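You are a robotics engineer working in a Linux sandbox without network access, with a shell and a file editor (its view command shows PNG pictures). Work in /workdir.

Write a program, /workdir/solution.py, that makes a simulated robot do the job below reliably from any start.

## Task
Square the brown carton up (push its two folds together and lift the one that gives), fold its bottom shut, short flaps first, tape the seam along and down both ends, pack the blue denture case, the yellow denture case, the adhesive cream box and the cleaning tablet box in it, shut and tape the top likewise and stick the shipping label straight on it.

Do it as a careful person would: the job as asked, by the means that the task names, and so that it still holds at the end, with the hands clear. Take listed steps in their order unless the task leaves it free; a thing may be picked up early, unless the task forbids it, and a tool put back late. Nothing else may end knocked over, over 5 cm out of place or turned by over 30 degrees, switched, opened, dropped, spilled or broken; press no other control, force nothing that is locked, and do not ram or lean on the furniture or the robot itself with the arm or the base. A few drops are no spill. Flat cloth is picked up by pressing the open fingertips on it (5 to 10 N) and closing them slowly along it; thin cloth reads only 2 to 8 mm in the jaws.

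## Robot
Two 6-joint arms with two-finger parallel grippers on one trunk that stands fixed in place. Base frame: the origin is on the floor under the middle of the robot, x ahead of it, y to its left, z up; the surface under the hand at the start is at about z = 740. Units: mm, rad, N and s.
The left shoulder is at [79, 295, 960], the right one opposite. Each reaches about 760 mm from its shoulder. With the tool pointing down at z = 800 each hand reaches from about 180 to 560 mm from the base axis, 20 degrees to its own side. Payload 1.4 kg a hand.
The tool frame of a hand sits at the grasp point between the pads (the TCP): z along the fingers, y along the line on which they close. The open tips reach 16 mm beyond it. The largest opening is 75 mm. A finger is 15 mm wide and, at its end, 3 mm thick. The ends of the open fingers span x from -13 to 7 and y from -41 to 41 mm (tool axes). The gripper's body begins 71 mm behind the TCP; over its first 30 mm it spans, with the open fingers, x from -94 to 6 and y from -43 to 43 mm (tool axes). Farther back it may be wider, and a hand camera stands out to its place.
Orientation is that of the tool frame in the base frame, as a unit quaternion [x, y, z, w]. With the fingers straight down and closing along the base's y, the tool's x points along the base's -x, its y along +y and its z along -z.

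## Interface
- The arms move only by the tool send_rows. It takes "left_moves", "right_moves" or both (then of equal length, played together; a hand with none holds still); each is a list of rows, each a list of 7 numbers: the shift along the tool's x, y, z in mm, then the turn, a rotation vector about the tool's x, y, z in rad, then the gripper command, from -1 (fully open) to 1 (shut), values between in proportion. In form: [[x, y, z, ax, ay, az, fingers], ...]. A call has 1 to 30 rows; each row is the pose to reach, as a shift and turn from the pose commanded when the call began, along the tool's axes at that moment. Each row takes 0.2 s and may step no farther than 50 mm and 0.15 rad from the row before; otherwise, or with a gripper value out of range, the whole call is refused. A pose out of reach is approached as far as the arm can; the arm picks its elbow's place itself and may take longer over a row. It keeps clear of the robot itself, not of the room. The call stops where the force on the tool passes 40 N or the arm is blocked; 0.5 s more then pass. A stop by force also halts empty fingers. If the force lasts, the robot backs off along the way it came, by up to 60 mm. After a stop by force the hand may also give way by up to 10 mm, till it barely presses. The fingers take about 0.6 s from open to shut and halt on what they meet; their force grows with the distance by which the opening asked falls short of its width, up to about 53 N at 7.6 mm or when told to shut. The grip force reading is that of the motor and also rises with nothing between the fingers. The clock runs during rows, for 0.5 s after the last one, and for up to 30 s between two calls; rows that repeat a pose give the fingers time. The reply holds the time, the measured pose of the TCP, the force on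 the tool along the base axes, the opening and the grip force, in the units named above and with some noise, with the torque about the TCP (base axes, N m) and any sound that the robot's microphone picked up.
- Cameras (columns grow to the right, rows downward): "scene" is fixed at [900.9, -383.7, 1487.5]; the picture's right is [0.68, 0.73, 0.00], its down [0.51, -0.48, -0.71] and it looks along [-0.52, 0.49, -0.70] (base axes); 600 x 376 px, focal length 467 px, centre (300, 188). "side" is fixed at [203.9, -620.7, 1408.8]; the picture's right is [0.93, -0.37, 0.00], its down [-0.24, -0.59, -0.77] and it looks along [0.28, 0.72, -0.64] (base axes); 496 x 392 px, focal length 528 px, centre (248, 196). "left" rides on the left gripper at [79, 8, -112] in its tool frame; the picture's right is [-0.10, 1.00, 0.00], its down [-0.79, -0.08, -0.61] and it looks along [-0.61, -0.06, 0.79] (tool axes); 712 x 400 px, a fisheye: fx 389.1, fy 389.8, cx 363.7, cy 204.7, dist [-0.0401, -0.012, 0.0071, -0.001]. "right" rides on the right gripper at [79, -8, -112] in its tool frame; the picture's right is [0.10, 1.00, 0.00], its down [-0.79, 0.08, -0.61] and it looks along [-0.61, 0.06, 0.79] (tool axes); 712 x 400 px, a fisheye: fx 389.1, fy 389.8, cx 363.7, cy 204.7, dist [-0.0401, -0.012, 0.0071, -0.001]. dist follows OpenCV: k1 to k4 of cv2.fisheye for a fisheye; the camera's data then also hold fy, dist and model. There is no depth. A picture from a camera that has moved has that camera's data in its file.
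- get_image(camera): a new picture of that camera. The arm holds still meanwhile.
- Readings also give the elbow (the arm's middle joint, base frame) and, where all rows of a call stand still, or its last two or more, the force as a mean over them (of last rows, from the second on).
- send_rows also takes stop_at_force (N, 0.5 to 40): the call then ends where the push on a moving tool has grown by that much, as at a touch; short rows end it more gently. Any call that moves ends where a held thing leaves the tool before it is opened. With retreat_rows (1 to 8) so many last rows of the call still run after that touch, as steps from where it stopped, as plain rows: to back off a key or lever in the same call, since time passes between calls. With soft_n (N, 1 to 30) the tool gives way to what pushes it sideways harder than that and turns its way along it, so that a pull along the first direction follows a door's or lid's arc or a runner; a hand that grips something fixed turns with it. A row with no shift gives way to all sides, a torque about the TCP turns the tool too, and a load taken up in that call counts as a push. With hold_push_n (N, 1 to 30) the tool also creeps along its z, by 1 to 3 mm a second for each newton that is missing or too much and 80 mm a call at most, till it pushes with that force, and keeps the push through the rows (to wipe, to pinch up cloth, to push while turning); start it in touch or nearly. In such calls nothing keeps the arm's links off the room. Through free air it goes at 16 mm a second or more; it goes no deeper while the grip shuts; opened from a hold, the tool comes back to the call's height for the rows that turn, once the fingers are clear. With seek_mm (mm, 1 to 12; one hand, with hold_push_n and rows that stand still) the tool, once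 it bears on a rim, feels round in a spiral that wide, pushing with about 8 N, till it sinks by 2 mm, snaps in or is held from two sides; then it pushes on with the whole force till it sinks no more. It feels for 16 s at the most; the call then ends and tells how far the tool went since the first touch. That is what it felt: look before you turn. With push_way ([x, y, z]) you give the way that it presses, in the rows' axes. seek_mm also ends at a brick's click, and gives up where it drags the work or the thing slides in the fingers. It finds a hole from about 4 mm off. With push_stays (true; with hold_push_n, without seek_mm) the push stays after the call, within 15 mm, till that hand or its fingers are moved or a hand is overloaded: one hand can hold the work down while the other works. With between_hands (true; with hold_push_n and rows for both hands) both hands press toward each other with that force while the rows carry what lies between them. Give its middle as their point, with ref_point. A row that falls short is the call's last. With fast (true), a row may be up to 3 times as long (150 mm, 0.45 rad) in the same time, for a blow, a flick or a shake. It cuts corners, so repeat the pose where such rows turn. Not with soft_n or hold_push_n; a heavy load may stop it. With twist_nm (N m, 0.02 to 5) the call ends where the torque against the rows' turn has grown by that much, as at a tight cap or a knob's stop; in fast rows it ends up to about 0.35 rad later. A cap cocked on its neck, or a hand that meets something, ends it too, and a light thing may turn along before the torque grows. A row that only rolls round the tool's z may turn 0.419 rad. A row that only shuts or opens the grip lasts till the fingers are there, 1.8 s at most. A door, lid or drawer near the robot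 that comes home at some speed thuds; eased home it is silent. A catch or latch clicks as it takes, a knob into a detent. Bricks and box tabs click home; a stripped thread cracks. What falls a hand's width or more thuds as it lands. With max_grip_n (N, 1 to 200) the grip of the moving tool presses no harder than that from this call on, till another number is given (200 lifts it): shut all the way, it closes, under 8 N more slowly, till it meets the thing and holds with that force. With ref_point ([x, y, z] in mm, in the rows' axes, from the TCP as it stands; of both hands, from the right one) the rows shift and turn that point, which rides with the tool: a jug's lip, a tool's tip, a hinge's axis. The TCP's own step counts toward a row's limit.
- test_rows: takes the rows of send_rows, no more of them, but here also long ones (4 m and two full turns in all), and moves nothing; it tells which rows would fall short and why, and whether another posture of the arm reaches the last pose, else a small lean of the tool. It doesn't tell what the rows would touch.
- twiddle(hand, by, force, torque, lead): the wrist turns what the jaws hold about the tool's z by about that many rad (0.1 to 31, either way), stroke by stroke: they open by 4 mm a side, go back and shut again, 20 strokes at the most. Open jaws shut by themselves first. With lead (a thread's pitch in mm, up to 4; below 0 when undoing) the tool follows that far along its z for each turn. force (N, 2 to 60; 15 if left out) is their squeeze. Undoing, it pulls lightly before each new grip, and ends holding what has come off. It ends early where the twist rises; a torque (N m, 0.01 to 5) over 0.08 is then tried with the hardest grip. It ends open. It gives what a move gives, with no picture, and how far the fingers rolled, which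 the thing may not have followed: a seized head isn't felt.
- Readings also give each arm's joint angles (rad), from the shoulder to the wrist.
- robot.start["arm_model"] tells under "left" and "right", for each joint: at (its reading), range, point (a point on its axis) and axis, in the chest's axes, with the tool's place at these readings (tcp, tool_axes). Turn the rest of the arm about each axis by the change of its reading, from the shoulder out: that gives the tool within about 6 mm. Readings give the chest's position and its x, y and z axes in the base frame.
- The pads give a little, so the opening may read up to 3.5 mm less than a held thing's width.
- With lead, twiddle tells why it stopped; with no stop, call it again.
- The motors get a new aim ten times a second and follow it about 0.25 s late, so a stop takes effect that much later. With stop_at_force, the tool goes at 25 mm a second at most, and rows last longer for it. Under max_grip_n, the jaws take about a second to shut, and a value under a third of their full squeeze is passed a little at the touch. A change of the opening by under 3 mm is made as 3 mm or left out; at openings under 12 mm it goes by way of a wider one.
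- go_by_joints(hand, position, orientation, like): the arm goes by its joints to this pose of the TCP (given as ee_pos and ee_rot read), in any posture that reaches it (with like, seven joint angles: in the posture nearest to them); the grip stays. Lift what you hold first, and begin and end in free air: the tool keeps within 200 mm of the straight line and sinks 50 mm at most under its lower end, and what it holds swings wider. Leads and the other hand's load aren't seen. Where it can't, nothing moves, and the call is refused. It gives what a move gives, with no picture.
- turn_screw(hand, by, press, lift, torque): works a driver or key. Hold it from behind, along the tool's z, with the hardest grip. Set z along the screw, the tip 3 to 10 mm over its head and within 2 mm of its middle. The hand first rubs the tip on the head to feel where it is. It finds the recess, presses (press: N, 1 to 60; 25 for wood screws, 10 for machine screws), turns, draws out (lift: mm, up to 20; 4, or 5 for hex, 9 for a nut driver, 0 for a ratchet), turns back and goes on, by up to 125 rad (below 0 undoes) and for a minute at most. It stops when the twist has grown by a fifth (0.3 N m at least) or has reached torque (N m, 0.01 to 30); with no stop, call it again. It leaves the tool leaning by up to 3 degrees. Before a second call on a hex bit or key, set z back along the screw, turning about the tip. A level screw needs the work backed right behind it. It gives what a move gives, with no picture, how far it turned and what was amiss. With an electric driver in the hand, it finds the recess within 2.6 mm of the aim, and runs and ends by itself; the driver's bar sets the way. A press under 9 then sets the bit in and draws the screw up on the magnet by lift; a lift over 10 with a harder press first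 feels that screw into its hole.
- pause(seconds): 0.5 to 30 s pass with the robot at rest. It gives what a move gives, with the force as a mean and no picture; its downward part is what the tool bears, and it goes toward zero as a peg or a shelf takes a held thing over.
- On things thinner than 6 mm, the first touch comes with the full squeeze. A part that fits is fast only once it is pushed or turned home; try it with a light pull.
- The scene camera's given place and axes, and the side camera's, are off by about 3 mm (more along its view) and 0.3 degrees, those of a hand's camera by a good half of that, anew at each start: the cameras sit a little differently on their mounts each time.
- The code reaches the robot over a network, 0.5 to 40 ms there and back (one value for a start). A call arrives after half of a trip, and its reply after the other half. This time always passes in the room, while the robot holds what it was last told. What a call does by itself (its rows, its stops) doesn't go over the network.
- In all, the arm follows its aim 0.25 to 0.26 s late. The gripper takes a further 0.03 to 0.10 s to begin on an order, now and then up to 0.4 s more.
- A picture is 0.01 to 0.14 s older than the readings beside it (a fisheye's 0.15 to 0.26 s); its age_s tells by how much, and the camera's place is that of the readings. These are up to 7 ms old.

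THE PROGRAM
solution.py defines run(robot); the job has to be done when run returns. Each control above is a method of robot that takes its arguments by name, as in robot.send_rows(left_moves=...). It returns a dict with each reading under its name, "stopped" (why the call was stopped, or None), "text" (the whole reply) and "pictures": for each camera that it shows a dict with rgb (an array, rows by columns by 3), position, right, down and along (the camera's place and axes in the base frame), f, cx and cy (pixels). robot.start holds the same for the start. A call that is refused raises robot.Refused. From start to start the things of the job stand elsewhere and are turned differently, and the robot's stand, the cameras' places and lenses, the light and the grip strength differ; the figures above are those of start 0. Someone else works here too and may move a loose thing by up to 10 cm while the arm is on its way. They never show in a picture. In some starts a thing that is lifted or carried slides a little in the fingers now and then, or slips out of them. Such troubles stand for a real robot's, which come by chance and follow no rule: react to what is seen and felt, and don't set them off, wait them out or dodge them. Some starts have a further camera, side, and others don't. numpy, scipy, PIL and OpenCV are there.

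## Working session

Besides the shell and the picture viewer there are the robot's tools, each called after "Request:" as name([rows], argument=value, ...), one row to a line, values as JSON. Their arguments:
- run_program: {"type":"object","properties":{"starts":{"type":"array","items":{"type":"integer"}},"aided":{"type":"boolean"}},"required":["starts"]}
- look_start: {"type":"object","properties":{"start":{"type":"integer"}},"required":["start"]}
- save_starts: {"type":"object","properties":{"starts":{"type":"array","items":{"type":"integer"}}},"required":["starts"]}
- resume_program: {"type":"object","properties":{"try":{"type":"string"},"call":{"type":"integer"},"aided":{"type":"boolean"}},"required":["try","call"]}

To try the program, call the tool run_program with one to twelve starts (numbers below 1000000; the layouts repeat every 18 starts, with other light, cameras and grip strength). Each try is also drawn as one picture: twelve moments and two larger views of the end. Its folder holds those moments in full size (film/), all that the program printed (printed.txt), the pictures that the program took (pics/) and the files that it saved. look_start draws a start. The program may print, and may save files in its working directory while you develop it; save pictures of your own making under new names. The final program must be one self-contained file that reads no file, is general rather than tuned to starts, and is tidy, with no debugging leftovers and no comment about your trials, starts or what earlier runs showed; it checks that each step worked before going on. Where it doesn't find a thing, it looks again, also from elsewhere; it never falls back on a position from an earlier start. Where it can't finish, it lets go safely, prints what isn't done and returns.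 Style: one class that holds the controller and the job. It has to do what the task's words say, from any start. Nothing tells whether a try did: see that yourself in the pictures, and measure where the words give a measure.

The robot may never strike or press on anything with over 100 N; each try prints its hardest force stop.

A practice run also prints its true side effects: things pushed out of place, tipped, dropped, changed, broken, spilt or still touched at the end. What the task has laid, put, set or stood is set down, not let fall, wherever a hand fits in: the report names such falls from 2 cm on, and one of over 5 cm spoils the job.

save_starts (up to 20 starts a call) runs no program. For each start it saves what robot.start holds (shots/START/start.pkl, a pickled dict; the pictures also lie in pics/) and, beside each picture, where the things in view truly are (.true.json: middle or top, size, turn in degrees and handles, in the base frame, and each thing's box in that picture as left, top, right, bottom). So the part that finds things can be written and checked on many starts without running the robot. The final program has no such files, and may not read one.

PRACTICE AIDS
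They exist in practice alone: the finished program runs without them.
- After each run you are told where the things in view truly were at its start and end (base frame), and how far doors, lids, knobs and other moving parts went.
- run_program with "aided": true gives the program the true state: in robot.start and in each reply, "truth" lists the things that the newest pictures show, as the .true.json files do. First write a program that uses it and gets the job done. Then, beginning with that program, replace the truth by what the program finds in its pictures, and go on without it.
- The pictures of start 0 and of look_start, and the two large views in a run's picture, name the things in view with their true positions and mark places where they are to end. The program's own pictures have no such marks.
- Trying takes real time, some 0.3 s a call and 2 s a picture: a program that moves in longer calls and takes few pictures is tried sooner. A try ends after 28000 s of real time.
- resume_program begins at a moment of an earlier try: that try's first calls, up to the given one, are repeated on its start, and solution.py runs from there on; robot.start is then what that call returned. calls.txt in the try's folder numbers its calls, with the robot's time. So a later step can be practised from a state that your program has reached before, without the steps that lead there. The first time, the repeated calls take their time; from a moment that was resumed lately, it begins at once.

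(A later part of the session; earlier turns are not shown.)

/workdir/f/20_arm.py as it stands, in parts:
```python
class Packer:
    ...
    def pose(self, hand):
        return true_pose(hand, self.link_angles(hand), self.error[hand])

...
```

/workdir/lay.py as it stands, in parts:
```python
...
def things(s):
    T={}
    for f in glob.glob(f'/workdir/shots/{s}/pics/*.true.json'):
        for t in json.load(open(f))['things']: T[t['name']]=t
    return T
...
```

Request:
run_program(starts=[18,19,20,21,22,24,33], aided=true)

```text
start 18: the program ran to its end; ended at 238 s after 172 calls; force stops 0; side effects: none; picture: runs/084_start18/film.png
truly, at the start (base frame, mm): blue denture case middle [627.0, 193.0, 758.0], turned 95.0 degrees; brown carton inside top [423.0, 157.0, 813.0], turned -91.0 degrees; yellow denture case middle [643.0, 62.0, 758.0], turned -94.0 degrees; adhesive cream box middle [455.0, -222.0, 752.0], turned 178.0 degrees; cleaning tablet box middle [374.0, -121.0, 757.0], turned -22.0 degrees; shipping label middle [571.0, -196.0, 815.0], turned -91.0 degrees; brown carton left bottom flap middle [386.0, 183.0, 748.0], turned to 0.0 degrees (shut 90.0, open 0.0); brown carton front bottom flap middle [381.0, 158.0, 742.0], turned to 0.0 degrees (shut 90.0, open 0.0); brown carton left wall middle [466.0, 181.0, 748.0], turned to 2.0 degrees (shut 90.0, open 0.0); brown carton back bottom flap middle [378.0, 19.0, 751.0], turned to 0.0 degrees (shut 90.0, open 0.0); brown carton left top flap middle [546.0, 179.0, 748.0], turned to 0.0 degrees (shut 90.0, open 0.0); brown carton back wall middle [462.0, 16.0, 751.0], turned to 178.0 degrees (shut 90.0, open 0.0); brown carton front top flap middle [549.0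, 154.0, 742.0], turned to 0.0 degrees (shut 90.0, open 0.0); brown carton right wall middle [461.0, -9.0, 744.0], turned to 2.0 degrees (shut 90.0, open 0.0); brown carton back top flap middle [545.0, 14.0, 751.0], turned to 0.0 degrees (shut 90.0, open 0.0); red tape gun middle [514.0, 367.0, 769.0], turned 4.0 degrees
truly, at the end (base frame, mm): brown carton middle [360.0, 61.0, 859.0], turned -89.0 degrees; blue denture case middle [627.0, 193.0, 758.0], turned 95.0 degrees; brown carton inside top [432.0, 62.0, 901.0], turned -89.0 degrees; yellow denture case middle [643.0, 62.0, 758.0], turned -94.0 degrees; adhesive cream box middle [455.0, -222.0, 752.0], turned 178.0 degrees; cleaning tablet box middle [374.0, -121.0, 757.0], turned -22.0 degrees; shipping label middle [571.0, -196.0, 815.0], turned -91.0 degrees; brown carton left bottom flap middle [430.0, 158.0, 939.0], turned to -0.0 degrees (shut 90.0, open 0.0); brown carton right bottom flap middle [433.0, -36.0, 939.0], turned to -0.0 degrees (shut 90.0, open 0.0); brown carton front bottom flap middle [360.0, 61.0, 943.0], turned to 0.0 degrees (shut 90.0, open 0.0); brown carton left wall middle [430.0, 158.0, 859.0], turned to 89.3 degrees (shut 90.0, open 0.0); brown carton right wall middle [434.0, -36.0, 859.0], turned to 89.3 degrees (shut 90.0, open 0.0); brown carton back bottom flap middle [504.0, 62.0, 943.0], turned to 0.0 degrees (shut 90.0, open 0.0); brown carton back wall middle [504.0, 62.0, 859.0], turned to 90.7 degrees (shut 90.0, open 0.0); brown carton left top flap middle [430.0, 158.0, 779.0], turned to -0.0 degrees (shut 90.0, open 0.0); brown carton front top flap middle [360.0, 61.0, 775.0], turned to 0.1 degrees (shut 90.0, open 0.0)
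truly, parts that move: brown carton left bottom flap turns from 90 (shut) to 0 (open) degrees: 0 at the start, 0 to 0 on the way, -0 at the end; brown carton front bottom flap turns from 90 (shut) to 0 (open) degrees: 0 at the start, 0 to 0 on the way, 0 at the end; brown carton left wall turns from 90 (shut) to 0 (open) degrees: 2 at the start, 2 to 135 on the way, 89.3 at the end; brown carton back bottom flap turns from 90 (shut) to 0 (open) degrees: 0 at the start, 0 to 0 on the way, 0 at the end; brown carton left top flap turns from 90 (shut) to 0 (open) degrees: 0 at the start, 0 to 0 on the way, -0 at the end; brown carton back wall turns from 90 (shut) to 0 (open) degrees: 178 at the start, 45 to 178 on the way, 90.7 at the end; brown carton front top flap turns from 90 (shut) to 0 (open) degrees: 0 at the start, 0 to 0.1 on the way, 0.1 at the end; brown carton right wall turns from 90 (shut) to 0 (open) degrees: 2 at the start, 2 to 135 on the way, 89.3 at the end

start 19: the program ran to its end; ended at 244 s after 160 calls; force stops 2, the hardest at 60 N; side effects: none; picture: runs/084_start19/film.png
truly, at the start (base frame, mm): blue denture case middle [654.0, 243.0, 758.0], turned -100.0 degrees; brown carton inside top [388.0, 163.0, 813.0], turned -74.0 degrees; yellow denture case middle [638.0, 110.0, 758.0], turned -86.0 degrees; adhesive cream box middle [358.0, -191.0, 752.0], turned -176.0 degrees; cleaning tablet box middle [685.0, -70.0, 757.0], turned 149.0 degrees; shipping label middle [636.0, -207.0, 815.0], turned -104.0 degrees; brown carton left bottom flap middle [344.0, 177.0, 748.0], turned to 0.0 degrees (shut 90.0, open 0.0); brown carton front bottom flap middle [348.0, 152.0, 742.0], turned to 0.0 degrees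 (shut 90.0, open 0.0); brown carton left wall middle [421.0, 199.0, 748.0], turned to 2.0 degrees (shut 90.0, open 0.0); brown carton left top flap middle [498.0, 220.0, 748.0], turned to 0.0 degrees (shut 90.0, open 0.0); brown carton front top flap middle [509.0, 197.0, 742.0], turned to 0.0 degrees (shut 90.0, open 0.0); brown carton back bottom flap middle [385.0, 17.0, 751.0], turned to 0.0 degrees (shut 90.0, open 0.0); brown carton back wall middle [466.0, 40.0, 751.0], turned to 178.0 degrees (shut 90.0, open 0.0); brown carton right bottom flap middle [396.0, -6.0, 744.0], turned to -0.0 degrees (shut 90.0, open 0.0); brown carton right wall middle [473.0, 15.0, 744.0], turned to 2.0 degrees (shut 90.0, open 0.0); brown carton back top flap middle [547.0, 63.0, 751.0], turned to 0.0 degrees (shut 90.0, open 0.0)
truly, at the end (base frame, mm): blue denture case middle [654.0, 243.0, 758.0], turned -100.0 degrees; brown carton inside top [391.0, 119.0, 813.0], turned -76.0 degrees; yellow denture case middle [638.0, 110.0, 758.0], turned -86.0 degrees; adhesive cream box middle [358.0, -191.0, 752.0], turned -176.0 degrees; cleaning tablet box middle [685.0, -70.0, 757.0], turned 149.0 degrees; shipping label middle [636.0, -207.0, 815.0], turned -104.0 degrees; brown carton back bottom flap middle [383.0, -21.0, 785.0], turned to 0.0 degrees (shut 90.0, open 0.0); brown carton left bottom flap middle [348.0, 137.0, 765.0], turned to 0.1 degrees (shut 90.0, open 0.0); brown carton left wall middle [425.0, 157.0, 765.0], turned to 16.4 degrees (shut 90.0, open 0.0); brown carton right bottom flap middle [393.0, -48.0, 762.0], turned to 0.0 degrees (shut 90.0, open 0.0); brown carton back wall middle [464.0, -1.0, 785.0], turned to 163.6 degrees (shut 90.0, open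 0.0); brown carton front bottom flap middle [351.0, 109.0, 742.0], turned to 0.4 degrees (shut 90.0, open 0.0); brown carton left top flap middle [503.0, 176.0, 765.0], turned to 0.1 degrees (shut 90.0, open 0.0); brown carton right wall middle [471.0, -29.0, 762.0], turned to 16.4 degrees (shut 90.0, open 0.0); brown carton front top flap middle [513.0, 149.0, 742.0], turned to 0.0 degrees (shut 90.0, open 0.0); brown carton back top flap middle [546.0, 19.0, 785.0], turned to 0.0 degrees (shut 90.0, open 0.0)
truly, parts that move: brown carton left bottom flap turns from 90 (shut) to 0 (open) degrees: 0 at the start, 0 to 0.1 on the way, 0.1 at the end; brown carton front bottom flap turns from 90 (shut) to 0 (open) degrees: 0 at the start, 0 to 0.4 on the way, 0.4 at the end; brown carton left wall turns from 90 (shut) to 0 (open) degrees: 2 at the start, 2 to 58.5 on the way, 16.4 at the end; brown carton left top flap turns from 90 (shut) to 0 (open) degrees: 0 at the start, 0 to 0.1 on the way, 0.1 at the end; brown carton front top flap turns from 90 (shut) to 0 (open) degrees: 0 at the start, 0 to 0 on the way, 0 at the end; brown carton back bottom flap turns from 90 (shut) to 0 (open) degrees: 0 at the start, 0 to 0 on the way, 0 at the end; brown carton back wall turns from 90 (shut) to 0 (open) degrees: 178 at the start, 121.5 to 178 on the way, 163.6 at the end; brown carton right bottom flap turns from 90 (shut) to 0 (open) degrees: -0 at the start, -0 to -0 on the way, 0 at the end

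start 20: the program ran to its end; ended at 246 s after 163 calls; force stops 0; side effects: none; picture: runs/084_start20/film.png
truly, at the start (base frame, mm): blue denture case middle [592.0, 206.0, 758.0], turned -112.0 degrees; brown carton inside top [325.0, 122.0, 813.0], turned -102.0 degrees; yellow denture case middle [577.0, 57.0, 758.0], turned -8.0 degrees; adhesive cream box middle [374.0, -207.0, 752.0], turned 148.0 degrees; cleaning tablet box middle [511.0, -46.0, 757.0], turned -92.0 degrees; shipping label middle [535.0, -207.0, 815.0], turned -126.0 degrees; brown carton left bottom flap middle [293.0, 154.0, 748.0], turned to 0.0 degrees (shut 90.0, open 0.0); brown carton left wall middle [371.0, 138.0, 748.0], turned to 2.0 degrees (shut 90.0, open 0.0); brown carton front bottom flap middle [284.0, 130.0, 742.0], turned to 0.0 degrees (shut 90.0, open 0.0); brown carton left top flap middle [449.0, 122.0, 748.0], turned to 0.0 degrees (shut 90.0, open 0.0); brown carton front top flap middle [448.0, 96.0, 742.0], turned to 0.0 degrees (shut 90.0, open 0.0); red tape gun middle [461.0, 373.0, 769.0], turned 3.0 degrees; brown carton back bottom flap middle [255.0, -7.0, 751.0], turned to 0.0 degrees (shut 90.0, open 0.0); brown carton back wall middle [337.0, -24.0, 751.0], turned to 178.0 degrees (shut 90.0, open 0.0); brown carton right bottom flap middle [254.0, -32.0, 744.0], turned to -0.0 degrees (shut 90.0, open 0.0); brown carton right wall middle [332.0, -49.0, 744.0], turned to 2.0 degrees (shut 90.0, open 0.0)
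truly, at the end (base frame, mm): brown carton middle [355.0, 58.0, 742.0], turned -101.0 degrees; blue denture case middle [592.0, 206.0, 758.0], turned -112.0 degrees; yellow denture case middle [577.0, 57.0, 758.0], turned -8.0 degrees; adhesive cream box middle [374.0, -207.0, 752.0], turned 148.0 degrees; cleaning tablet box middle [511.0, -46.0, 757.0], turned -92.0 degrees; shipping label middle [535.0, -207.0, 815.0], turned -126.0 degrees; brown carton back bottom flap middle [266.0, 39.0, 881.0], turned to 0.0 degrees (shut 90.0, open 0.0); brown carton back wall middle [348.0, 23.0, 881.0], turned to 104.7 degrees (shut 90.0, open 0.0); brown carton left bottom flap middle [291.0, 150.0, 812.0], turned to -0.0 degrees (shut 90.0, open 0.0); brown carton right bottom flap middle [255.0, -40.0, 811.0], turned to 0.0 degrees (shut 90.0, open 0.0); brown carton right wall middle [333.0, -55.0, 811.0], turned to 75.3 degrees (shut 90.0, open 0.0); brown carton back top flap middle [430.0, 7.0, 881.0], turned to 0.0 degrees (shut 90.0, open 0.0); brown carton left wall middle [370.0, 135.0, 812.0], turned to 75.3 degrees (shut 90.0, open 0.0); brown carton right top flap middle [412.0, -70.0, 811.0], turned to -0.0 degrees (shut 90.0, open 0.0); brown carton left top flap middle [448.0, 120.0, 812.0], turned to -0.0 degrees (shut 90.0, open 0.0); brown carton front bottom flap middle [272.0, 73.0, 742.0], turned to 0.2 degrees (shut 90.0, open 0.0)
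truly, parts that move: brown carton left bottom flap turns from 90 (shut) to 0 (open) degrees: 0 at the start, 0 to 0 on the way, -0 at the end; brown carton left wall turns from 90 (shut) to 0 (open) degrees: 2 at the start, 2 to 135 on the way, 75.3 at the end; brown carton front bottom flap turns from 90 (shut) to 0 (open) degrees: 0 at the start, 0 to 0.2 on the way, 0.2 at the end; brown carton left top flap turns from 90 (shut) to 0 (open) degrees: 0 at the start, 0 to 0 on the way, -0 at the end; brown carton front top flap turns from 90 (shut) to 0 (open) degrees: 0 at the start, 0 to 0.1 on the way, 0.1 at the end; brown carton back bottom flap turns from 90 (shut) to 0 (open) degrees: 0 at the start, 0 to 0 on the way, 0 at the end; brown carton back wall turns from 90 (shut) to 0 (open) degrees: 178 at the start, 45 to 178 on the way, 104.7 at the end; brown carton right bottom flap turns from 90 (shut) to 0 (open) degrees: -0 at the start, -0 to -0 on the way, 0 at the end

start 21: the program ran to its end; ended at 242 s after 160 calls; force stops 2, the hardest at 40 N; side effects: none; picture: runs/084_start21/film.png
truly, at the start (base frame, mm): blue denture case middle [545.0, 272.0, 758.0], turned -75.0 degrees; brown carton inside top [306.0, 206.0, 813.0], turned -76.0 degrees; yellow denture case middle [557.0, 115.0, 758.0], turned -71.0 degrees; adhesive cream box middle [379.0, -65.0, 752.0], turned 47.0 degrees; cleaning tablet box middle [660.0, -66.0, 757.0], turned 113.0 degrees; shipping label middle [522.0, -109.0, 815.0], turned -85.0 degrees; brown carton left wall middle [340.0, 241.0, 748.0], turned to 2.0 degrees (shut 90.0, open 0.0); brown carton left top flap middle [418.0, 260.0, 748.0], turned to 0.0 degrees (shut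 90.0, open 0.0); brown carton left bottom flap middle [263.0, 221.0, 748.0], turned to 0.0 degrees (shut 90.0, open 0.0); brown carton front top flap middle [428.0, 237.0, 742.0], turned to 0.0 degrees (shut 90.0, open 0.0); brown carton front bottom flap middle [265.0, 196.0, 742.0], turned to 0.0 degrees (shut 90.0, open 0.0); red tape gun middle [420.0, 433.0, 769.0], turned 4.0 degrees; brown carton back wall middle [381.0, 81.0, 751.0], turned to 178.0 degrees (shut 90.0, open 0.0); brown carton back top flap middle [462.0, 101.0, 751.0], turned to 0.0 degrees (shut 90.0, open 0.0); brown carton back bottom flap middle [299.0, 60.0, 751.0], turned to 0.0 degrees (shut 90.0, open 0.0); brown carton right wall middle [387.0, 56.0, 744.0], turned to 2.0 degrees (shut 90.0, open 0.0)
truly, at the end (base frame, mm): brown carton middle [359.0, 174.0, 742.0], turned -77.0 degrees; blue denture case middle [545.0, 272.0, 758.0], turned -75.0 degrees; brown carton inside top [318.0, 165.0, 813.0], turned -77.0 degrees; yellow denture case middle [557.0, 115.0, 758.0], turned -71.0 degrees; adhesive cream box middle [379.0, -65.0, 752.0], turned 47.0 degrees; cleaning tablet box middle [660.0, -66.0, 757.0], turned 113.0 degrees; shipping label middle [522.0, -109.0, 815.0], turned -85.0 degrees; brown carton left bottom flap middle [275.0, 183.0, 764.0], turned to 0.2 degrees (shut 90.0, open 0.0); brown carton left wall middle [353.0, 202.0, 764.0], turned to 15.2 degrees (shut 90.0, open 0.0); brown carton back bottom flap middle [308.0, 24.0, 782.0], turned to 0.1 degrees (shut 90.0, open 0.0); brown carton front bottom flap middle [278.0, 155.0, 742.0], turned to 0.3 degrees (shut 90.0, open 0.0); brown carton back wall middle [390.0, 43.0, 782.0], turned to 164.8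 degrees (shut 90.0, open 0.0); brown carton right bottom flap middle [318.0, -3.0, 760.0], turned to -0.1 degrees (shut 90.0, open 0.0); brown carton left top flap middle [431.0, 220.0, 764.0], turned to 0.1 degrees (shut 90.0, open 0.0); brown carton right wall middle [396.0, 15.0, 760.0], turned to 15.2 degrees (shut 90.0, open 0.0); brown carton front top flap middle [441.0, 193.0, 742.0], turned to 0.6 degrees (shut 90.0, open 0.0)
truly, parts that move: brown carton left wall turns from 90 (shut) to 0 (open) degrees: 2 at the start, 2 to 51.7 on the way, 15.2 at the end; brown carton left top flap turns from 90 (shut) to 0 (open) degrees: 0 at the start, 0 to 0.1 on the way, 0.1 at the end; brown carton left bottom flap turns from 90 (shut) to 0 (open) degrees: 0 at the start, 0 to 0.2 on the way, 0.2 at the end; brown carton front top flap turns from 90 (shut) to 0 (open) degrees: 0 at the start, 0 to 0.6 on the way, 0.6 at the end; brown carton front bottom flap turns from 90 (shut) to 0 (open) degrees: 0 at the start, 0 to 0.3 on the way, 0.3 at the end; brown carton back wall turns from 90 (shut) to 0 (open) degrees: 178 at the start, 128.3 to 178 on the way, 164.8 at the end; brown carton back top flap turns from 90 (shut) to 0 (open) degrees: 0 at the start, -0.1 to 0 on the way, -0.1 at the end; brown carton back bottom flap turns from 90 (shut) to 0 (open) degrees: 0 at the start, 0 to 0.1 on the way, 0.1 at the end

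start 22: the program ran to its end; ended at 249 s after 169 calls; force stops 0; side effects: none; picture: runs/084_start22/film.png
truly, at the start (base frame, mm): blue denture case middle [664.0, 164.0, 758.0], turned -92.0 degrees; brown carton inside top [444.0, 134.0, 813.0], turned -96.0 degrees; yellow denture case middle [639.0, -38.0, 758.0], turned 8.0 degrees; adhesive cream box middle [388.0, -142.0, 752.0], turned 152.0 degrees; cleaning tablet box middle [672.0, -154.0, 757.0], turned 167.0 degrees; shipping label middle [536.0, -253.0, 815.0], turned -99.0 degrees; brown carton back bottom flap middle [389.0, -1.0, 751.0], turned to 0.0 degrees (shut 90.0, open 0.0); brown carton left bottom flap middle [409.0, 163.0, 748.0], turned to 0.0 degrees (shut 90.0, open 0.0); brown carton front bottom flap middle [403.0, 138.0, 742.0], turned to 0.0 degrees (shut 90.0, open 0.0); brown carton back wall middle [473.0, -9.0, 751.0], turned to 178.0 degrees (shut 90.0, open 0.0); brown carton left wall middle [489.0, 155.0, 748.0], turned to 2.0 degrees (shut 90.0, open 0.0); brown carton back top flap middle [556.0, -17.0, 751.0], turned to 0.0 degrees (shut 90.0, open 0.0); label feeder middle [562.0, -257.0, 777.0], turned -99.0 degrees; brown carton left top flap middle [568.0, 147.0, 748.0], turned to 0.0 degrees (shut 90.0, open 0.0); brown carton front top flap middle [570.0, 122.0, 742.0], turned to 0.0 degrees (shut 90.0, open 0.0); red tape gun middle [564.0, 311.0, 769.0], turned -3.0 degrees
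truly, at the end (base frame, mm): brown carton middle [432.0, 22.0, 742.0], turned -102.0 degrees; blue denture case middle [673.0, 159.0, 758.0], turned -97.0 degrees; yellow denture case middle [639.0, -38.0, 758.0], turned 8.0 degrees; adhesive cream box middle [388.0, -142.0, 752.0], turned 152.0 degrees; cleaning tablet box middle [672.0, -154.0, 757.0], turned 167.0 degrees; shipping label middle [536.0, -253.0, 815.0], turned -99.0 degrees; brown carton back bottom flap middle [351.0, 45.0, 885.0], turned to 0.2 degrees (shut 90.0, open 0.0); brown carton back wall middle [433.0, 28.0, 885.0], turned to 87.9 degrees (shut 90.0, open 0.0); brown carton left bottom flap middle [375.0, 136.0, 814.0], turned to -0.0 degrees (shut 90.0, open 0.0); brown carton right bottom flap middle [334.0, -53.0, 814.0], turned to 0.0 degrees (shut 90.0, open 0.0); brown carton right wall middle [412.0, -70.0, 814.0], turned to 92.1 degrees (shut 90.0, open 0.0); brown carton left wall middle [453.0, 120.0, 814.0], turned to 92.1 degrees (shut 90.0, open 0.0); brown carton back top flap middle [515.0, 10.0, 885.0], turned to 0.1 degrees (shut 90.0, open 0.0); brown carton right top flap middle [490.0, -87.0, 814.0], turned to 0.0 degrees (shut 90.0, open 0.0); brown carton left top flap middle [531.0, 103.0, 814.0], turned to -0.0 degrees (shut 90.0, open 0.0); brown carton front bottom flap middle [350.0, 40.0, 743.0], turned to 1.2 degrees (shut 90.0, open 0.0)
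truly, parts that move: brown carton back bottom flap turns from 90 (shut) to 0 (open) degrees: 0 at the start, 0 to 0.2 on the way, 0.2 at the end; brown carton left bottom flap turns from 90 (shut) to 0 (open) degrees: 0 at the start, 0 to 0 on the way, -0 at the end; brown carton front bottom flap turns from 90 (shut) to 0 (open) degrees: 0 at the start, 0 to 1.2 on the way, 1.2 at the end; brown carton back wall turns from 90 (shut) to 0 (open) degrees: 178 at the start, 45 to 178 on the way, 87.9 at the end; brown carton left wall turns from 90 (shut) to 0 (open) degrees: 2 at the start, 2 to 135 on the way, 92.1 at the end; brown carton back top flap turns from 90 (shut) to 0 (open) degrees: 0 at the start, 0 to 0.1 on the way, 0.1 at the end; brown carton left top flap turns from 90 (shut) to 0 (open) degrees: 0 at the start, 0 to 0 on the way, -0 at the end; brown carton front top flap turns from 90 (shut) to 0 (open) degrees: 0 at the start, 0 to 0 on the way, 0 at the end

start 24: the program ran to its end; ended at 244 s after 157 calls; force stops 0; side effects: none; picture: runs/084_start24/film.png
truly, at the start (base frame, mm): blue denture case middle [552.0, 335.0, 758.0], turned -96.0 degrees; brown carton inside top [327.0, 265.0, 813.0], turned -93.0 degrees; yellow denture case middle [540.0, 86.0, 758.0], turned -99.0 degrees; adhesive cream box middle [329.0, -118.0, 752.0], turned 128.0 degrees; cleaning tablet box middle [440.0, -116.0, 757.0], turned -7.0 degrees; shipping label middle [540.0, -62.0, 815.0], turned -80.0 degrees; brown carton left bottom flap middle [290.0, 293.0, 748.0], turned to 0.0 degrees (shut 90.0, open 0.0); brown carton front bottom flap middle [285.0, 268.0, 742.0], turned to 0.0 degrees (shut 90.0, open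 0.0); brown carton left wall middle [370.0, 288.0, 748.0], turned to 2.0 degrees (shut 90.0, open 0.0); brown carton left top flap middle [450.0, 283.0, 748.0], turned to 0.0 degrees (shut 90.0, open 0.0); brown carton back bottom flap middle [277.0, 128.0, 751.0], turned to 0.0 degrees (shut 90.0, open 0.0); brown carton front top flap middle [452.0, 258.0, 742.0], turned to 0.0 degrees (shut 90.0, open 0.0); brown carton back wall middle [360.0, 123.0, 751.0], turned to 178.0 degrees (shut 90.0, open 0.0); brown carton right bottom flap middle [279.0, 103.0, 744.0], turned to -0.0 degrees (shut 90.0, open 0.0); brown carton right wall middle [359.0, 98.0, 744.0], turned to 2.0 degrees (shut 90.0, open 0.0); red tape gun middle [382.0, 508.0, 769.0], turned 8.0 degrees
truly, at the end (base frame, mm): brown carton middle [354.0, 190.0, 742.0], turned -102.0 degrees; blue denture case middle [552.0, 335.0, 758.0], turned -96.0 degrees; brown carton inside top [313.0, 199.0, 813.0], turned -102.0 degrees; yellow denture case middle [540.0, 86.0, 758.0], turned -99.0 degrees; adhesive cream box middle [329.0, -118.0, 752.0], turned 128.0 degrees; cleaning tablet box middle [440.0, -116.0, 757.0], turned -7.0 degrees; shipping label middle [540.0, -62.0, 815.0], turned -80.0 degrees; brown carton left bottom flap middle [281.0, 231.0, 748.0], turned to 0.0 degrees (shut 90.0, open 0.0); brown carton front bottom flap middle [272.0, 208.0, 742.0], turned to 0.0 degrees (shut 90.0, open 0.0); brown carton left wall middle [359.0, 215.0, 748.0], turned to 2.0 degrees (shut 90.0, open 0.0); brown carton back wall middle [325.0, 53.0, 751.0], turned to 178.0 degrees (shut 90.0, open 0.0); brown carton back bottom flap middle [243.0, 71.0, 751.0], turned to 0.0 degrees (shut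 90.0, open 0.0); brown carton right wall middle [320.0, 28.0, 744.0], turned to 2.0 degrees (shut 90.0, open 0.0); brown carton back top flap middle [407.0, 36.0, 751.0], turned to 0.0 degrees (shut 90.0, open 0.0); brown carton right top flap middle [398.0, 12.0, 744.0], turned to 0.0 degrees (shut 90.0, open 0.0); brown carton left top flap middle [438.0, 198.0, 748.0], turned to 0.0 degrees (shut 90.0, open 0.0)
truly, parts that move: brown carton left bottom flap turns from 90 (shut) to 0 (open) degrees: 0 at the start, 0 to 0 on the way, 0 at the end; brown carton front bottom flap turns from 90 (shut) to 0 (open) degrees: 0 at the start, 0 to 0 on the way, 0 at the end; brown carton left wall turns from 90 (shut) to 0 (open) degrees: 2 at the start, 2 to 2 on the way, 2 at the end; brown carton left top flap turns from 90 (shut) to 0 (open) degrees: 0 at the start, 0 to 0 on the way, 0 at the end; brown carton back bottom flap turns from 90 (shut) to 0 (open) degrees: 0 at the start, 0 to 0 on the way, 0 at the end; brown carton front top flap turns from 90 (shut) to 0 (open) degrees: 0 at the start, 0 to 0 on the way, 0 at the end; brown carton back wall turns from 90 (shut) to 0 (open) degrees: 178 at the start, 178 to 178 on the way, 178 at the end; brown carton right bottom flap turns from 90 (shut) to 0 (open) degrees: -0 at the start, -0 to -0 on the way, 0 at the end

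start 33: the program ran to its end; ended at 246 s after 177 calls; force stops 0; side effects: none; picture: runs/084_start33/film.png
truly, at the start (base frame, mm): blue denture case middle [500.0, 223.0, 758.0], turned -108.0 degrees; brown carton inside top [260.0, 135.0, 813.0], turned -83.0 degrees; yellow denture case middle [506.0, 123.0, 758.0], turned 10.0 degrees; adhesive cream box middle [371.0, -131.0, 752.0], turned 11.0 degrees; cleaning tablet box middle [504.0, -69.0, 757.0], turned 49.0 degrees; shipping label middle [497.0, -210.0, 815.0], turned -112.0 degrees; brown carton left top flap middle [378.0, 174.0, 748.0], turned to 0.0 degrees (shut 90.0, open 0.0); brown carton left wall middle [299.0, 165.0, 748.0], turned to 2.0 degrees (shut 90.0, open 0.0); brown carton front top flap middle [385.0, 150.0, 742.0], turned to 0.0 degrees (shut 90.0, open 0.0); brown carton left bottom flap middle [219.0, 155.0, 748.0], turned to 0.0 degrees (shut 90.0, open 0.0); red tape gun middle [355.0, 354.0, 769.0], turned 4.0 degrees; brown carton front bottom flap middle [218.0, 130.0, 742.0], turned to 0.0 degrees (shut 90.0, open 0.0); brown carton back top flap middle [402.0, 11.0, 751.0], turned to 0.0 degrees (shut 90.0, open 0.0); brown carton back wall middle [318.0, 1.0, 751.0], turned to 178.0 degrees (shut 90.0, open 0.0); brown carton right top flap middle [401.0, -15.0, 744.0], turned to -0.0 degrees (shut 90.0, open 0.0); brown carton right wall middle [322.0, -24.0, 744.0], turned to 2.0 degrees (shut 90.0, open 0.0)
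truly, at the end (base frame, mm): brown carton middle [323.0, 80.0, 859.0], turned -88.0 degrees; blue denture case middle [500.0, 223.0, 758.0], turned -108.0 degrees; brown carton inside top [394.0, 83.0, 901.0], turned -88.0 degrees; yellow denture case middle [507.0, 122.0, 758.0], turned 9.0 degrees; adhesive cream box middle [371.0, -131.0, 752.0], turned 11.0 degrees; cleaning tablet box middle [504.0, -69.0, 757.0], turned 49.0 degrees; shipping label middle [497.0, -210.0, 815.0], turned -112.0 degrees; brown carton front bottom flap middle [323.0, 80.0, 943.0], turned to 0.1 degrees (shut 90.0, open 0.0); brown carton left bottom flap middle [391.0, 172.0, 939.0], turned to 0.5 degrees (shut 90.0, open 0.0); brown carton right bottom flap middle [397.0, -22.0, 939.0], turned to -0.0 degrees (shut 90.0, open 0.0); brown carton left wall middle [391.0, 172.0, 859.0], turned to 83.8 degrees (shut 90.0, open 0.0); brown carton right wall middle [398.0, -22.0, 859.0], turned to 83.8 degrees (shut 90.0, open 0.0); brown carton back bottom flap middle [466.0, 70.0, 943.0], turned to 0.0 degrees (shut 90.0, open 0.0); brown carton front top flap middle [323.0, 80.0, 775.0], turned to 1.3 degrees (shut 90.0, open 0.0); brown carton left top flap middle [391.0, 171.0, 779.0], turned to 1.2 degrees (shut 90.0, open 0.0); brown carton back wall middle [466.0, 70.0, 859.0], turned to 96.2 degrees (shut 90.0, open 0.0)
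truly, parts that move: brown carton left top flap turns from 90 (shut) to 0 (open) degrees: 0 at the start, 0 to 1.2 on the way, 1.2 at the end; brown carton left wall turns from 90 (shut) to 0 (open) degrees: 2 at the start, 2 to 135 on the way, 83.8 at the end; brown carton front top flap turns from 90 (shut) to 0 (open) degrees: 0 at the start, 0 to 1.3 on the way, 1.3 at the end; brown carton left bottom flap turns from 90 (shut) to 0 (open) degrees: 0 at the start, 0 to 0.5 on the way, 0.5 at the end; brown carton front bottom flap turns from 90 (shut) to 0 (open) degrees: 0 at the start, 0 to 0.1 on the way, 0.1 at the end; brown carton back top flap turns from 90 (shut) to 0 (open) degrees: 0 at the start, 0 to 0 on the way, -0 at the end; brown carton back wall turns from 90 (shut) to 0 (open) degrees: 178 at the start, 45 to 178 on the way, 96.2 at the end; brown carton right top flap turns from 90 (shut) to 0 (open) degrees: -0 at the start, -0 to -0 on the way, -0 at the end
```

```bash
cd /workdir
cat > g.sh <<'EOF'
#!/bin/bash
# g.sh run start [sed range] [width]
sed -E 's/  +/ /g; s/\.0([], ])/\1/g; s/\.([] ])/\1/g; s/\[ /[/g; s/ \]/]/g; s/, / /g; s/-0([] ])/0\1/g' /workdir/runs/$1_start$2/dbg.txt | sed -n "${3:-1,\$}p" | cut -c1-${4:-220}
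EOF
chmod +x g.sh; ./g.sh 084 18; for s in 19 21 24; do echo == $s; ./g.sh 084 $s | grep -v seen | sed -E 's/\[[0-9 -]*\] -[0-9]+ t[0-9]+//; s/\|(.) \[[^]]*\]/|\1/g' | head -24 | tail -21; done
```

```text
pairs 10232 4539 0.30
offset scene [-12.6 -19 0] 0.51
offset side [4.4 -11.9 0] 0.73
 seen 91 label q67 [4.8 -8 -1.9]
 seen 91 gun q71 [3.9 3.3 1.5]
 seen 91 blue d q71 [3.3 -0.2 -0.7]
 seen 91 yellow q71 [1.6 -2.8 0.3]
 seen 91 cleani q75 [0.4 -4.5 -0.3]
 seen 91 adhesi q79 [2.5 -4.5 -1.3]
CALL 91 125.7
squaring [-5.4 0.1 -0.5 11.3 -28.3 19.3 20] 17.6
 seen 98 flat q63 [6.9 -5.5 -0.6]
raised 2.5 1.5
112 2 8 N gap 325.7 lw=2 [429 151 814] -91 t0 |l [0 164 7] e [5 -1 1] 1 F [1 -9 -1] |r [-7 -161 10] e [-2 4 -1] 1 F [0 7 1]
113 2 10 N gap 324.4 lw=2 [430 151 814] -91 t0 |l [-2 164 6] e [4 -1 0] 1 F [1 -11 -1] |r [-7 -161 10] e [-1 4 -1] 1 F [-1 9 1]
114 14 10 N gap 324.7 lw=2 [428 157 819] -92 t4 |l [-2 164 6] e [4 -1 0] 1 F [1 -11 -1] |r [-12 -160 31] e [-7 1 -8] 1 F [0 9 1]
115 18 16 N gap 320.8 lw=9 [429 155 818] -91 t3 |l [-2 162 6] e [3 -3 1] 0 F [1 -16 -1] |r [-9 -156 45] e [-3 2 -4] 1 F [0 15 0]
116 23 20 N gap 299.9 lw=42 [437 147 814] -86 t0 |l [-2 161 6] e [3 -4 0] 0 F [1 -19 -1] |r [17 -123 100] e [23 31 39] 9 F [1 18 -5]
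117 32 13 N gap 285.9 lw=57 [440 143 814] -84 t0 |l [-3 162 7] e [3 -3 1] 0 F [1 -13 -2] |r [25 -98 124] e [30 46 44] 14 F [0 8 -10]
118 40 9 N gap 312.2 lw=32 [429 148 814] -91 t0 |l [-3 162 7] e [3 -3 1] 0 F [1 -9 -2] |r [-5 -142 81] e [0 -9 -15] 3 F [0 7 -7]
119 50 6 N gap 310.9 lw=35 [425 149 814] -94 t0 |l [0 161 6] e [5 -4 0] 1 F [1 -6 -2] |r [-23 -138 87] e [-18 -23 -26] 7 F [0 6 -3]
120 60 3 N gap 295.7 lw=51 [429 147 814] -92 t0 |l [0 161 6] e [6 -4 0] 1 F [1 -4 -2] |r [-12 -113 116] e [-6 -18 -11] 4 F [1 5 -2]
126 upright lw=103 [429 53 815] -89 t1 |l [-6 73 7] e [-8 -5 -2] 2 F [0 -1 2] |r [-2 -88 144] e [3 3 6] 1 F [0 1 -3]
128 pressed lw=104 [427 47 813] -88 t0 |r [-4 -88 142] e [1 3 4] 1 F [0 0 -6]
130 over lw=135 [430 55 813] -88 t0 |r [-2 -16 108] e [3 -6 10] 1 F [1 2 -7]
131 free lw=92 [430 47 813] -88 t0
CALL 131 195.3
 seen 138 carton q61 [472 52 814] -87 err [-1 -6 0] [0 0 0] shear 2.2 -2 flaps [0 0 0 0] [-3 -2 1 7]
pinch 2.3 [426.4 56.7 1.5 43 121.9 43 130] 31.3
150 gap 197 lw=89 [2 4 73] t0 |l [-38 99 -1] e [0 0 -1] 0 F [0 -6 0] |r [-34 -99 1] e [4 0 1] 1 F [-1 4 1]
153 gap 197 lw=90 [424 52 861] -90 t18 |l [-36 100 10] e [1 2 0] 1 F [0 -8 0] |r [-38 -97 9] e [-1 2 -1] 1 F [-1 6 1]
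155 gap 197 lw=89 [422 54 895] -88 t35 |l [-35 100 20] e [-2 2 1] 1 F [0 -7 1] |r [-31 -97 23] e [1 2 4] 1 F [-1 6 1]
157 gap 198 lw=89 [420 56 915] -89 t55 |l [-29 101 29] e [-2 2 2] 1 F [0 -7 0] |r [-29 -98 28] e [-2 1 1] 1 F [0 6 1]
159 gap 198 lw=89 [424 58 924] -89 t69 |l [-20 101 35] e [-1 2 3] 2 F [1 -6 1] |r [-20 -97 33] e [-1 1 0] 0 F [0 5 1]
161 gap 197 lw=89 [429 60 920] -89 t86 |l [-9 101 36] e [0 2 0] 2 F [1 -5 1] |r [-9 -97 37] e [1 1 0] 0 F [0 5 1]
163 gap 197 lw=89 [432 62 901] -89 t90 |l [1 99 41] e [1 1 3] 2 F [0 -5 1] |r [1 -99 40] e [1 0 2] 0 F [0 5 1]
 seen 172 carton q62 [432 61 859] -89 err [0 -6 -1] [0 0 1] shear -0.7 +1 flaps [0 0 0 0] [4 -2 0 0]
CALL 172 238.1
== 19
CALL 91 132.9
squaring [-4.8 0 0 16.5 -27.1 20.1 21.3] 15.6
raised -2.5 -3.1
112 2 8 N gap 323.5 lw=2  |l e [1 -4 1] 1 F [0 -7 1] |r e [3 3 1] 0 F [-1 8 1]
113 2 10 N gap 322.9 lw=2  |l e [0 -3 1] 1 F [0 -9 1] |r e [3 4 2] 1 F [-1 10 1]
114 14 10 N gap 322.9 lw=2  |l e [0 -3 1] 1 F [0 -9 1] |r e [-18 0 -18] 4 F [0 10 1]
115 18 16 N gap 316 lw=17  |l e [0 -4 1] 1 F [0 -14 1] |r e [0 6 2] 1 F [0 16 0]
116 32 10 N gap 308.1 lw=36  |l e [0 -3 0] 1 F [0 -10 1] |r e [11 10 10] 3 F [0 10 -1]
117 40 7 N gap 304.8 lw=41  |l e [0 -3 0] 1 F [0 -7 0] |r e [8 4 4] 2 F [-1 7 -2]
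118 50 4 N gap 297.1 lw=49  |l e [1 -2 0] 1 F [0 -5 -1] |r e [2 1 1] 0 F [-1 5 -2]
119 60 2 N gap 287.3 lw=58  |l e [1 -2 0] 1 F [0 -3 0] |r e [-3 -3 -2] 1 F [-1 3 -1]
TEXT 120 stopped in row 6 (left hand): the force on the tool passed its limit at 40 N (the readings are from after the stop); the commanded pose is now the measured one
TEXT 124 stopped in row 1 (left hand): the force on the tool passed its limit at 60 N (the readings are from after the stop); the commanded pose is now the measured one
BLOCKED 126 0 0.0
126 upright lw=40  |l e [0 0 0] 0 F [-1 2 2] |r e [0 0 0] 0 F [1 1 -3]
128 pressed lw=19  |r e [-14 -2 -8] 3 F [1 3 -5]
130 over lw=19  |r e [-17 3 -15] 4 F [0 0 0]
131 free lw=19 
CALL 131 203.7
pinch -71.6 [444 40.4 -9.1 60 117.1 43.9 155.9] -33.9
 -34.4 -26.4 141.5 37.6 67.7
== 21
CALL 91 129.8
squaring [29.1 0 0.1 13.3 -25.3 20.1 20] 11.2
raised 0.3 0.2
112 2 8 N gap 326.2 lw=2  |l e [5 0 1] 1 F [1 -9 -2] |r e [0 4 1] 1 F [0 8 0]
113 2 10 N gap 324.3 lw=2  |l e [4 -1 0] 1 F [0 -10 -1] |r e [0 5 2] 1 F [0 10 0]
114 14 10 N gap 324.5 lw=2  |l e [4 -1 0] 1 F [0 -10 -1] |r e [-9 2 -13] 2 F [-1 8 2]
115 18 16 N gap 318.7 lw=17  |l e [4 -1 1] 1 F [0 -16 -1] |r e [4 7 0] 1 F [-1 15 0]
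116 23 20 N gap 309 lw=33  |l e [-2 -2 0] 1 F [1 -20 -2] |r e [13 19 23] 5 F [0 19 -4]
117 32 13 N gap 305.3 lw=39  |l e [-2 -2 0] 0 F [1 -13 -2] |r e [13 16 15] 5 F [0 11 -6]
118 40 9 N gap 307.2 lw=39  |l e [-1 -1 0] 1 F [1 -10 -2] |r e [-4 2 -1] 1 F [0 8 -6]
119 50 6 N gap 305.5 lw=41  |l e [1 0 0] 1 F [1 -7 -2] |r e [-9 -11 -14] 4 F [0 6 -3]
120 60 3 N gap 297 lw=51  |l e [1 1 0] 1 F [1 -5 -3] |r e [-4 -15 -12] 4 F [0 4 -2]
TEXT 121 stopped in row 10 (left hand): the force on the tool passed its limit at 40 N (the readings are from after the stop); the commanded pose is now the measured one
TEXT 125 stopped in row 1 (left hand): the force on the tool passed its limit at 40 N (the readings are from after the stop); the commanded pose is now the measured one
BLOCKED 127 0 0.0
127 upright lw=42  |l e [0 0 0] 0 F [0 1 1] |r e [0 0 0] 0 F [0 0 0]
129 pressed lw=16  |r e [-20 -2 -17] 5 F [1 1 -2]
131 over lw=16  |r e [-10 2 -16] 3 F [0 0 0]
132 free lw=16 
CALL 132 203.6
pinch 13.6 [336.3 144.7 26.3 57.2 157 50.5 113.8] -1.5
== 24
CALL 90 138.7
squaring [7.6 0.1 -0.1 8.4 -25.3 20.3 20] 15.8
raised -0.4 6.6
111 2 8 N gap 243.5 lw=2  |l e [-13 -40 8] 10 F [0 -2 -3] |r e [6 48 22] 11 F [-1 -1 3]
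112 2 10 N gap 229.9 lw=2  |l e [-15 -50 12] 12 F [0 -2 -2] |r e [10 53 27] 12 F [0 1 0]
113 14 10 N gap 239.6 lw=2  |l e [-15 -50 12] 12 F [0 -2 -2] |r e [4 39 3] 8 F [0 0 1]
114 18 16 N gap 184 lw=2  |l e [-26 -78 27] 20 F [0 -2 -2] |r e [1 68 15] 13 F [-1 -1 3]
115 32 10 N gap 230.5 lw=2  |l e [-23 -64 15] 15 F [0 1 0] |r e [-2 19 -23] 3 F [0 -1 1]
116 40 7 N gap 257.9 lw=2  |l e [-16 -48 9] 11 F [0 1 -1] |r e [0 -2 -31] 2 F [0 -1 2]
117 50 4 N gap 251.2 lw=2  |l e [-16 -45 8] 11 F [0 2 -2] |r e [2 0 -20] 1 F [0 0 1]
118 60 2 N gap 249.5 lw=2  |l e [-16 -41 8] 10 F [0 3 -3] |r e [2 -6 -15] 2 F [0 0 0]
124 upright lw=2  |l e [2 -1 4] 1 F [0 -2 -7] |r e [-2 8 0] 2 F [0 -1 1]
126 pressed lw=2  |r e [-6 -11 -23] 4 F [0 0 0]
128 over lw=2  |r e [2 -12 -21] 3 F [0 0 0]
129 free lw=2 
CALL 129 208.6
pinch -5.8 [359.1 192.8 -7.4 43.5 109.8 47 171.9] 6.7
 4.2 21.7 193.7 57.8 55.7
BLOCKED 148 26 27.7
148 gap 155 lw=2  |l e [-13 -23 6] 7 F [-1 0 1] |r e [5 21 20] 5 F [0 0 2]
CALL 157 244.2
```

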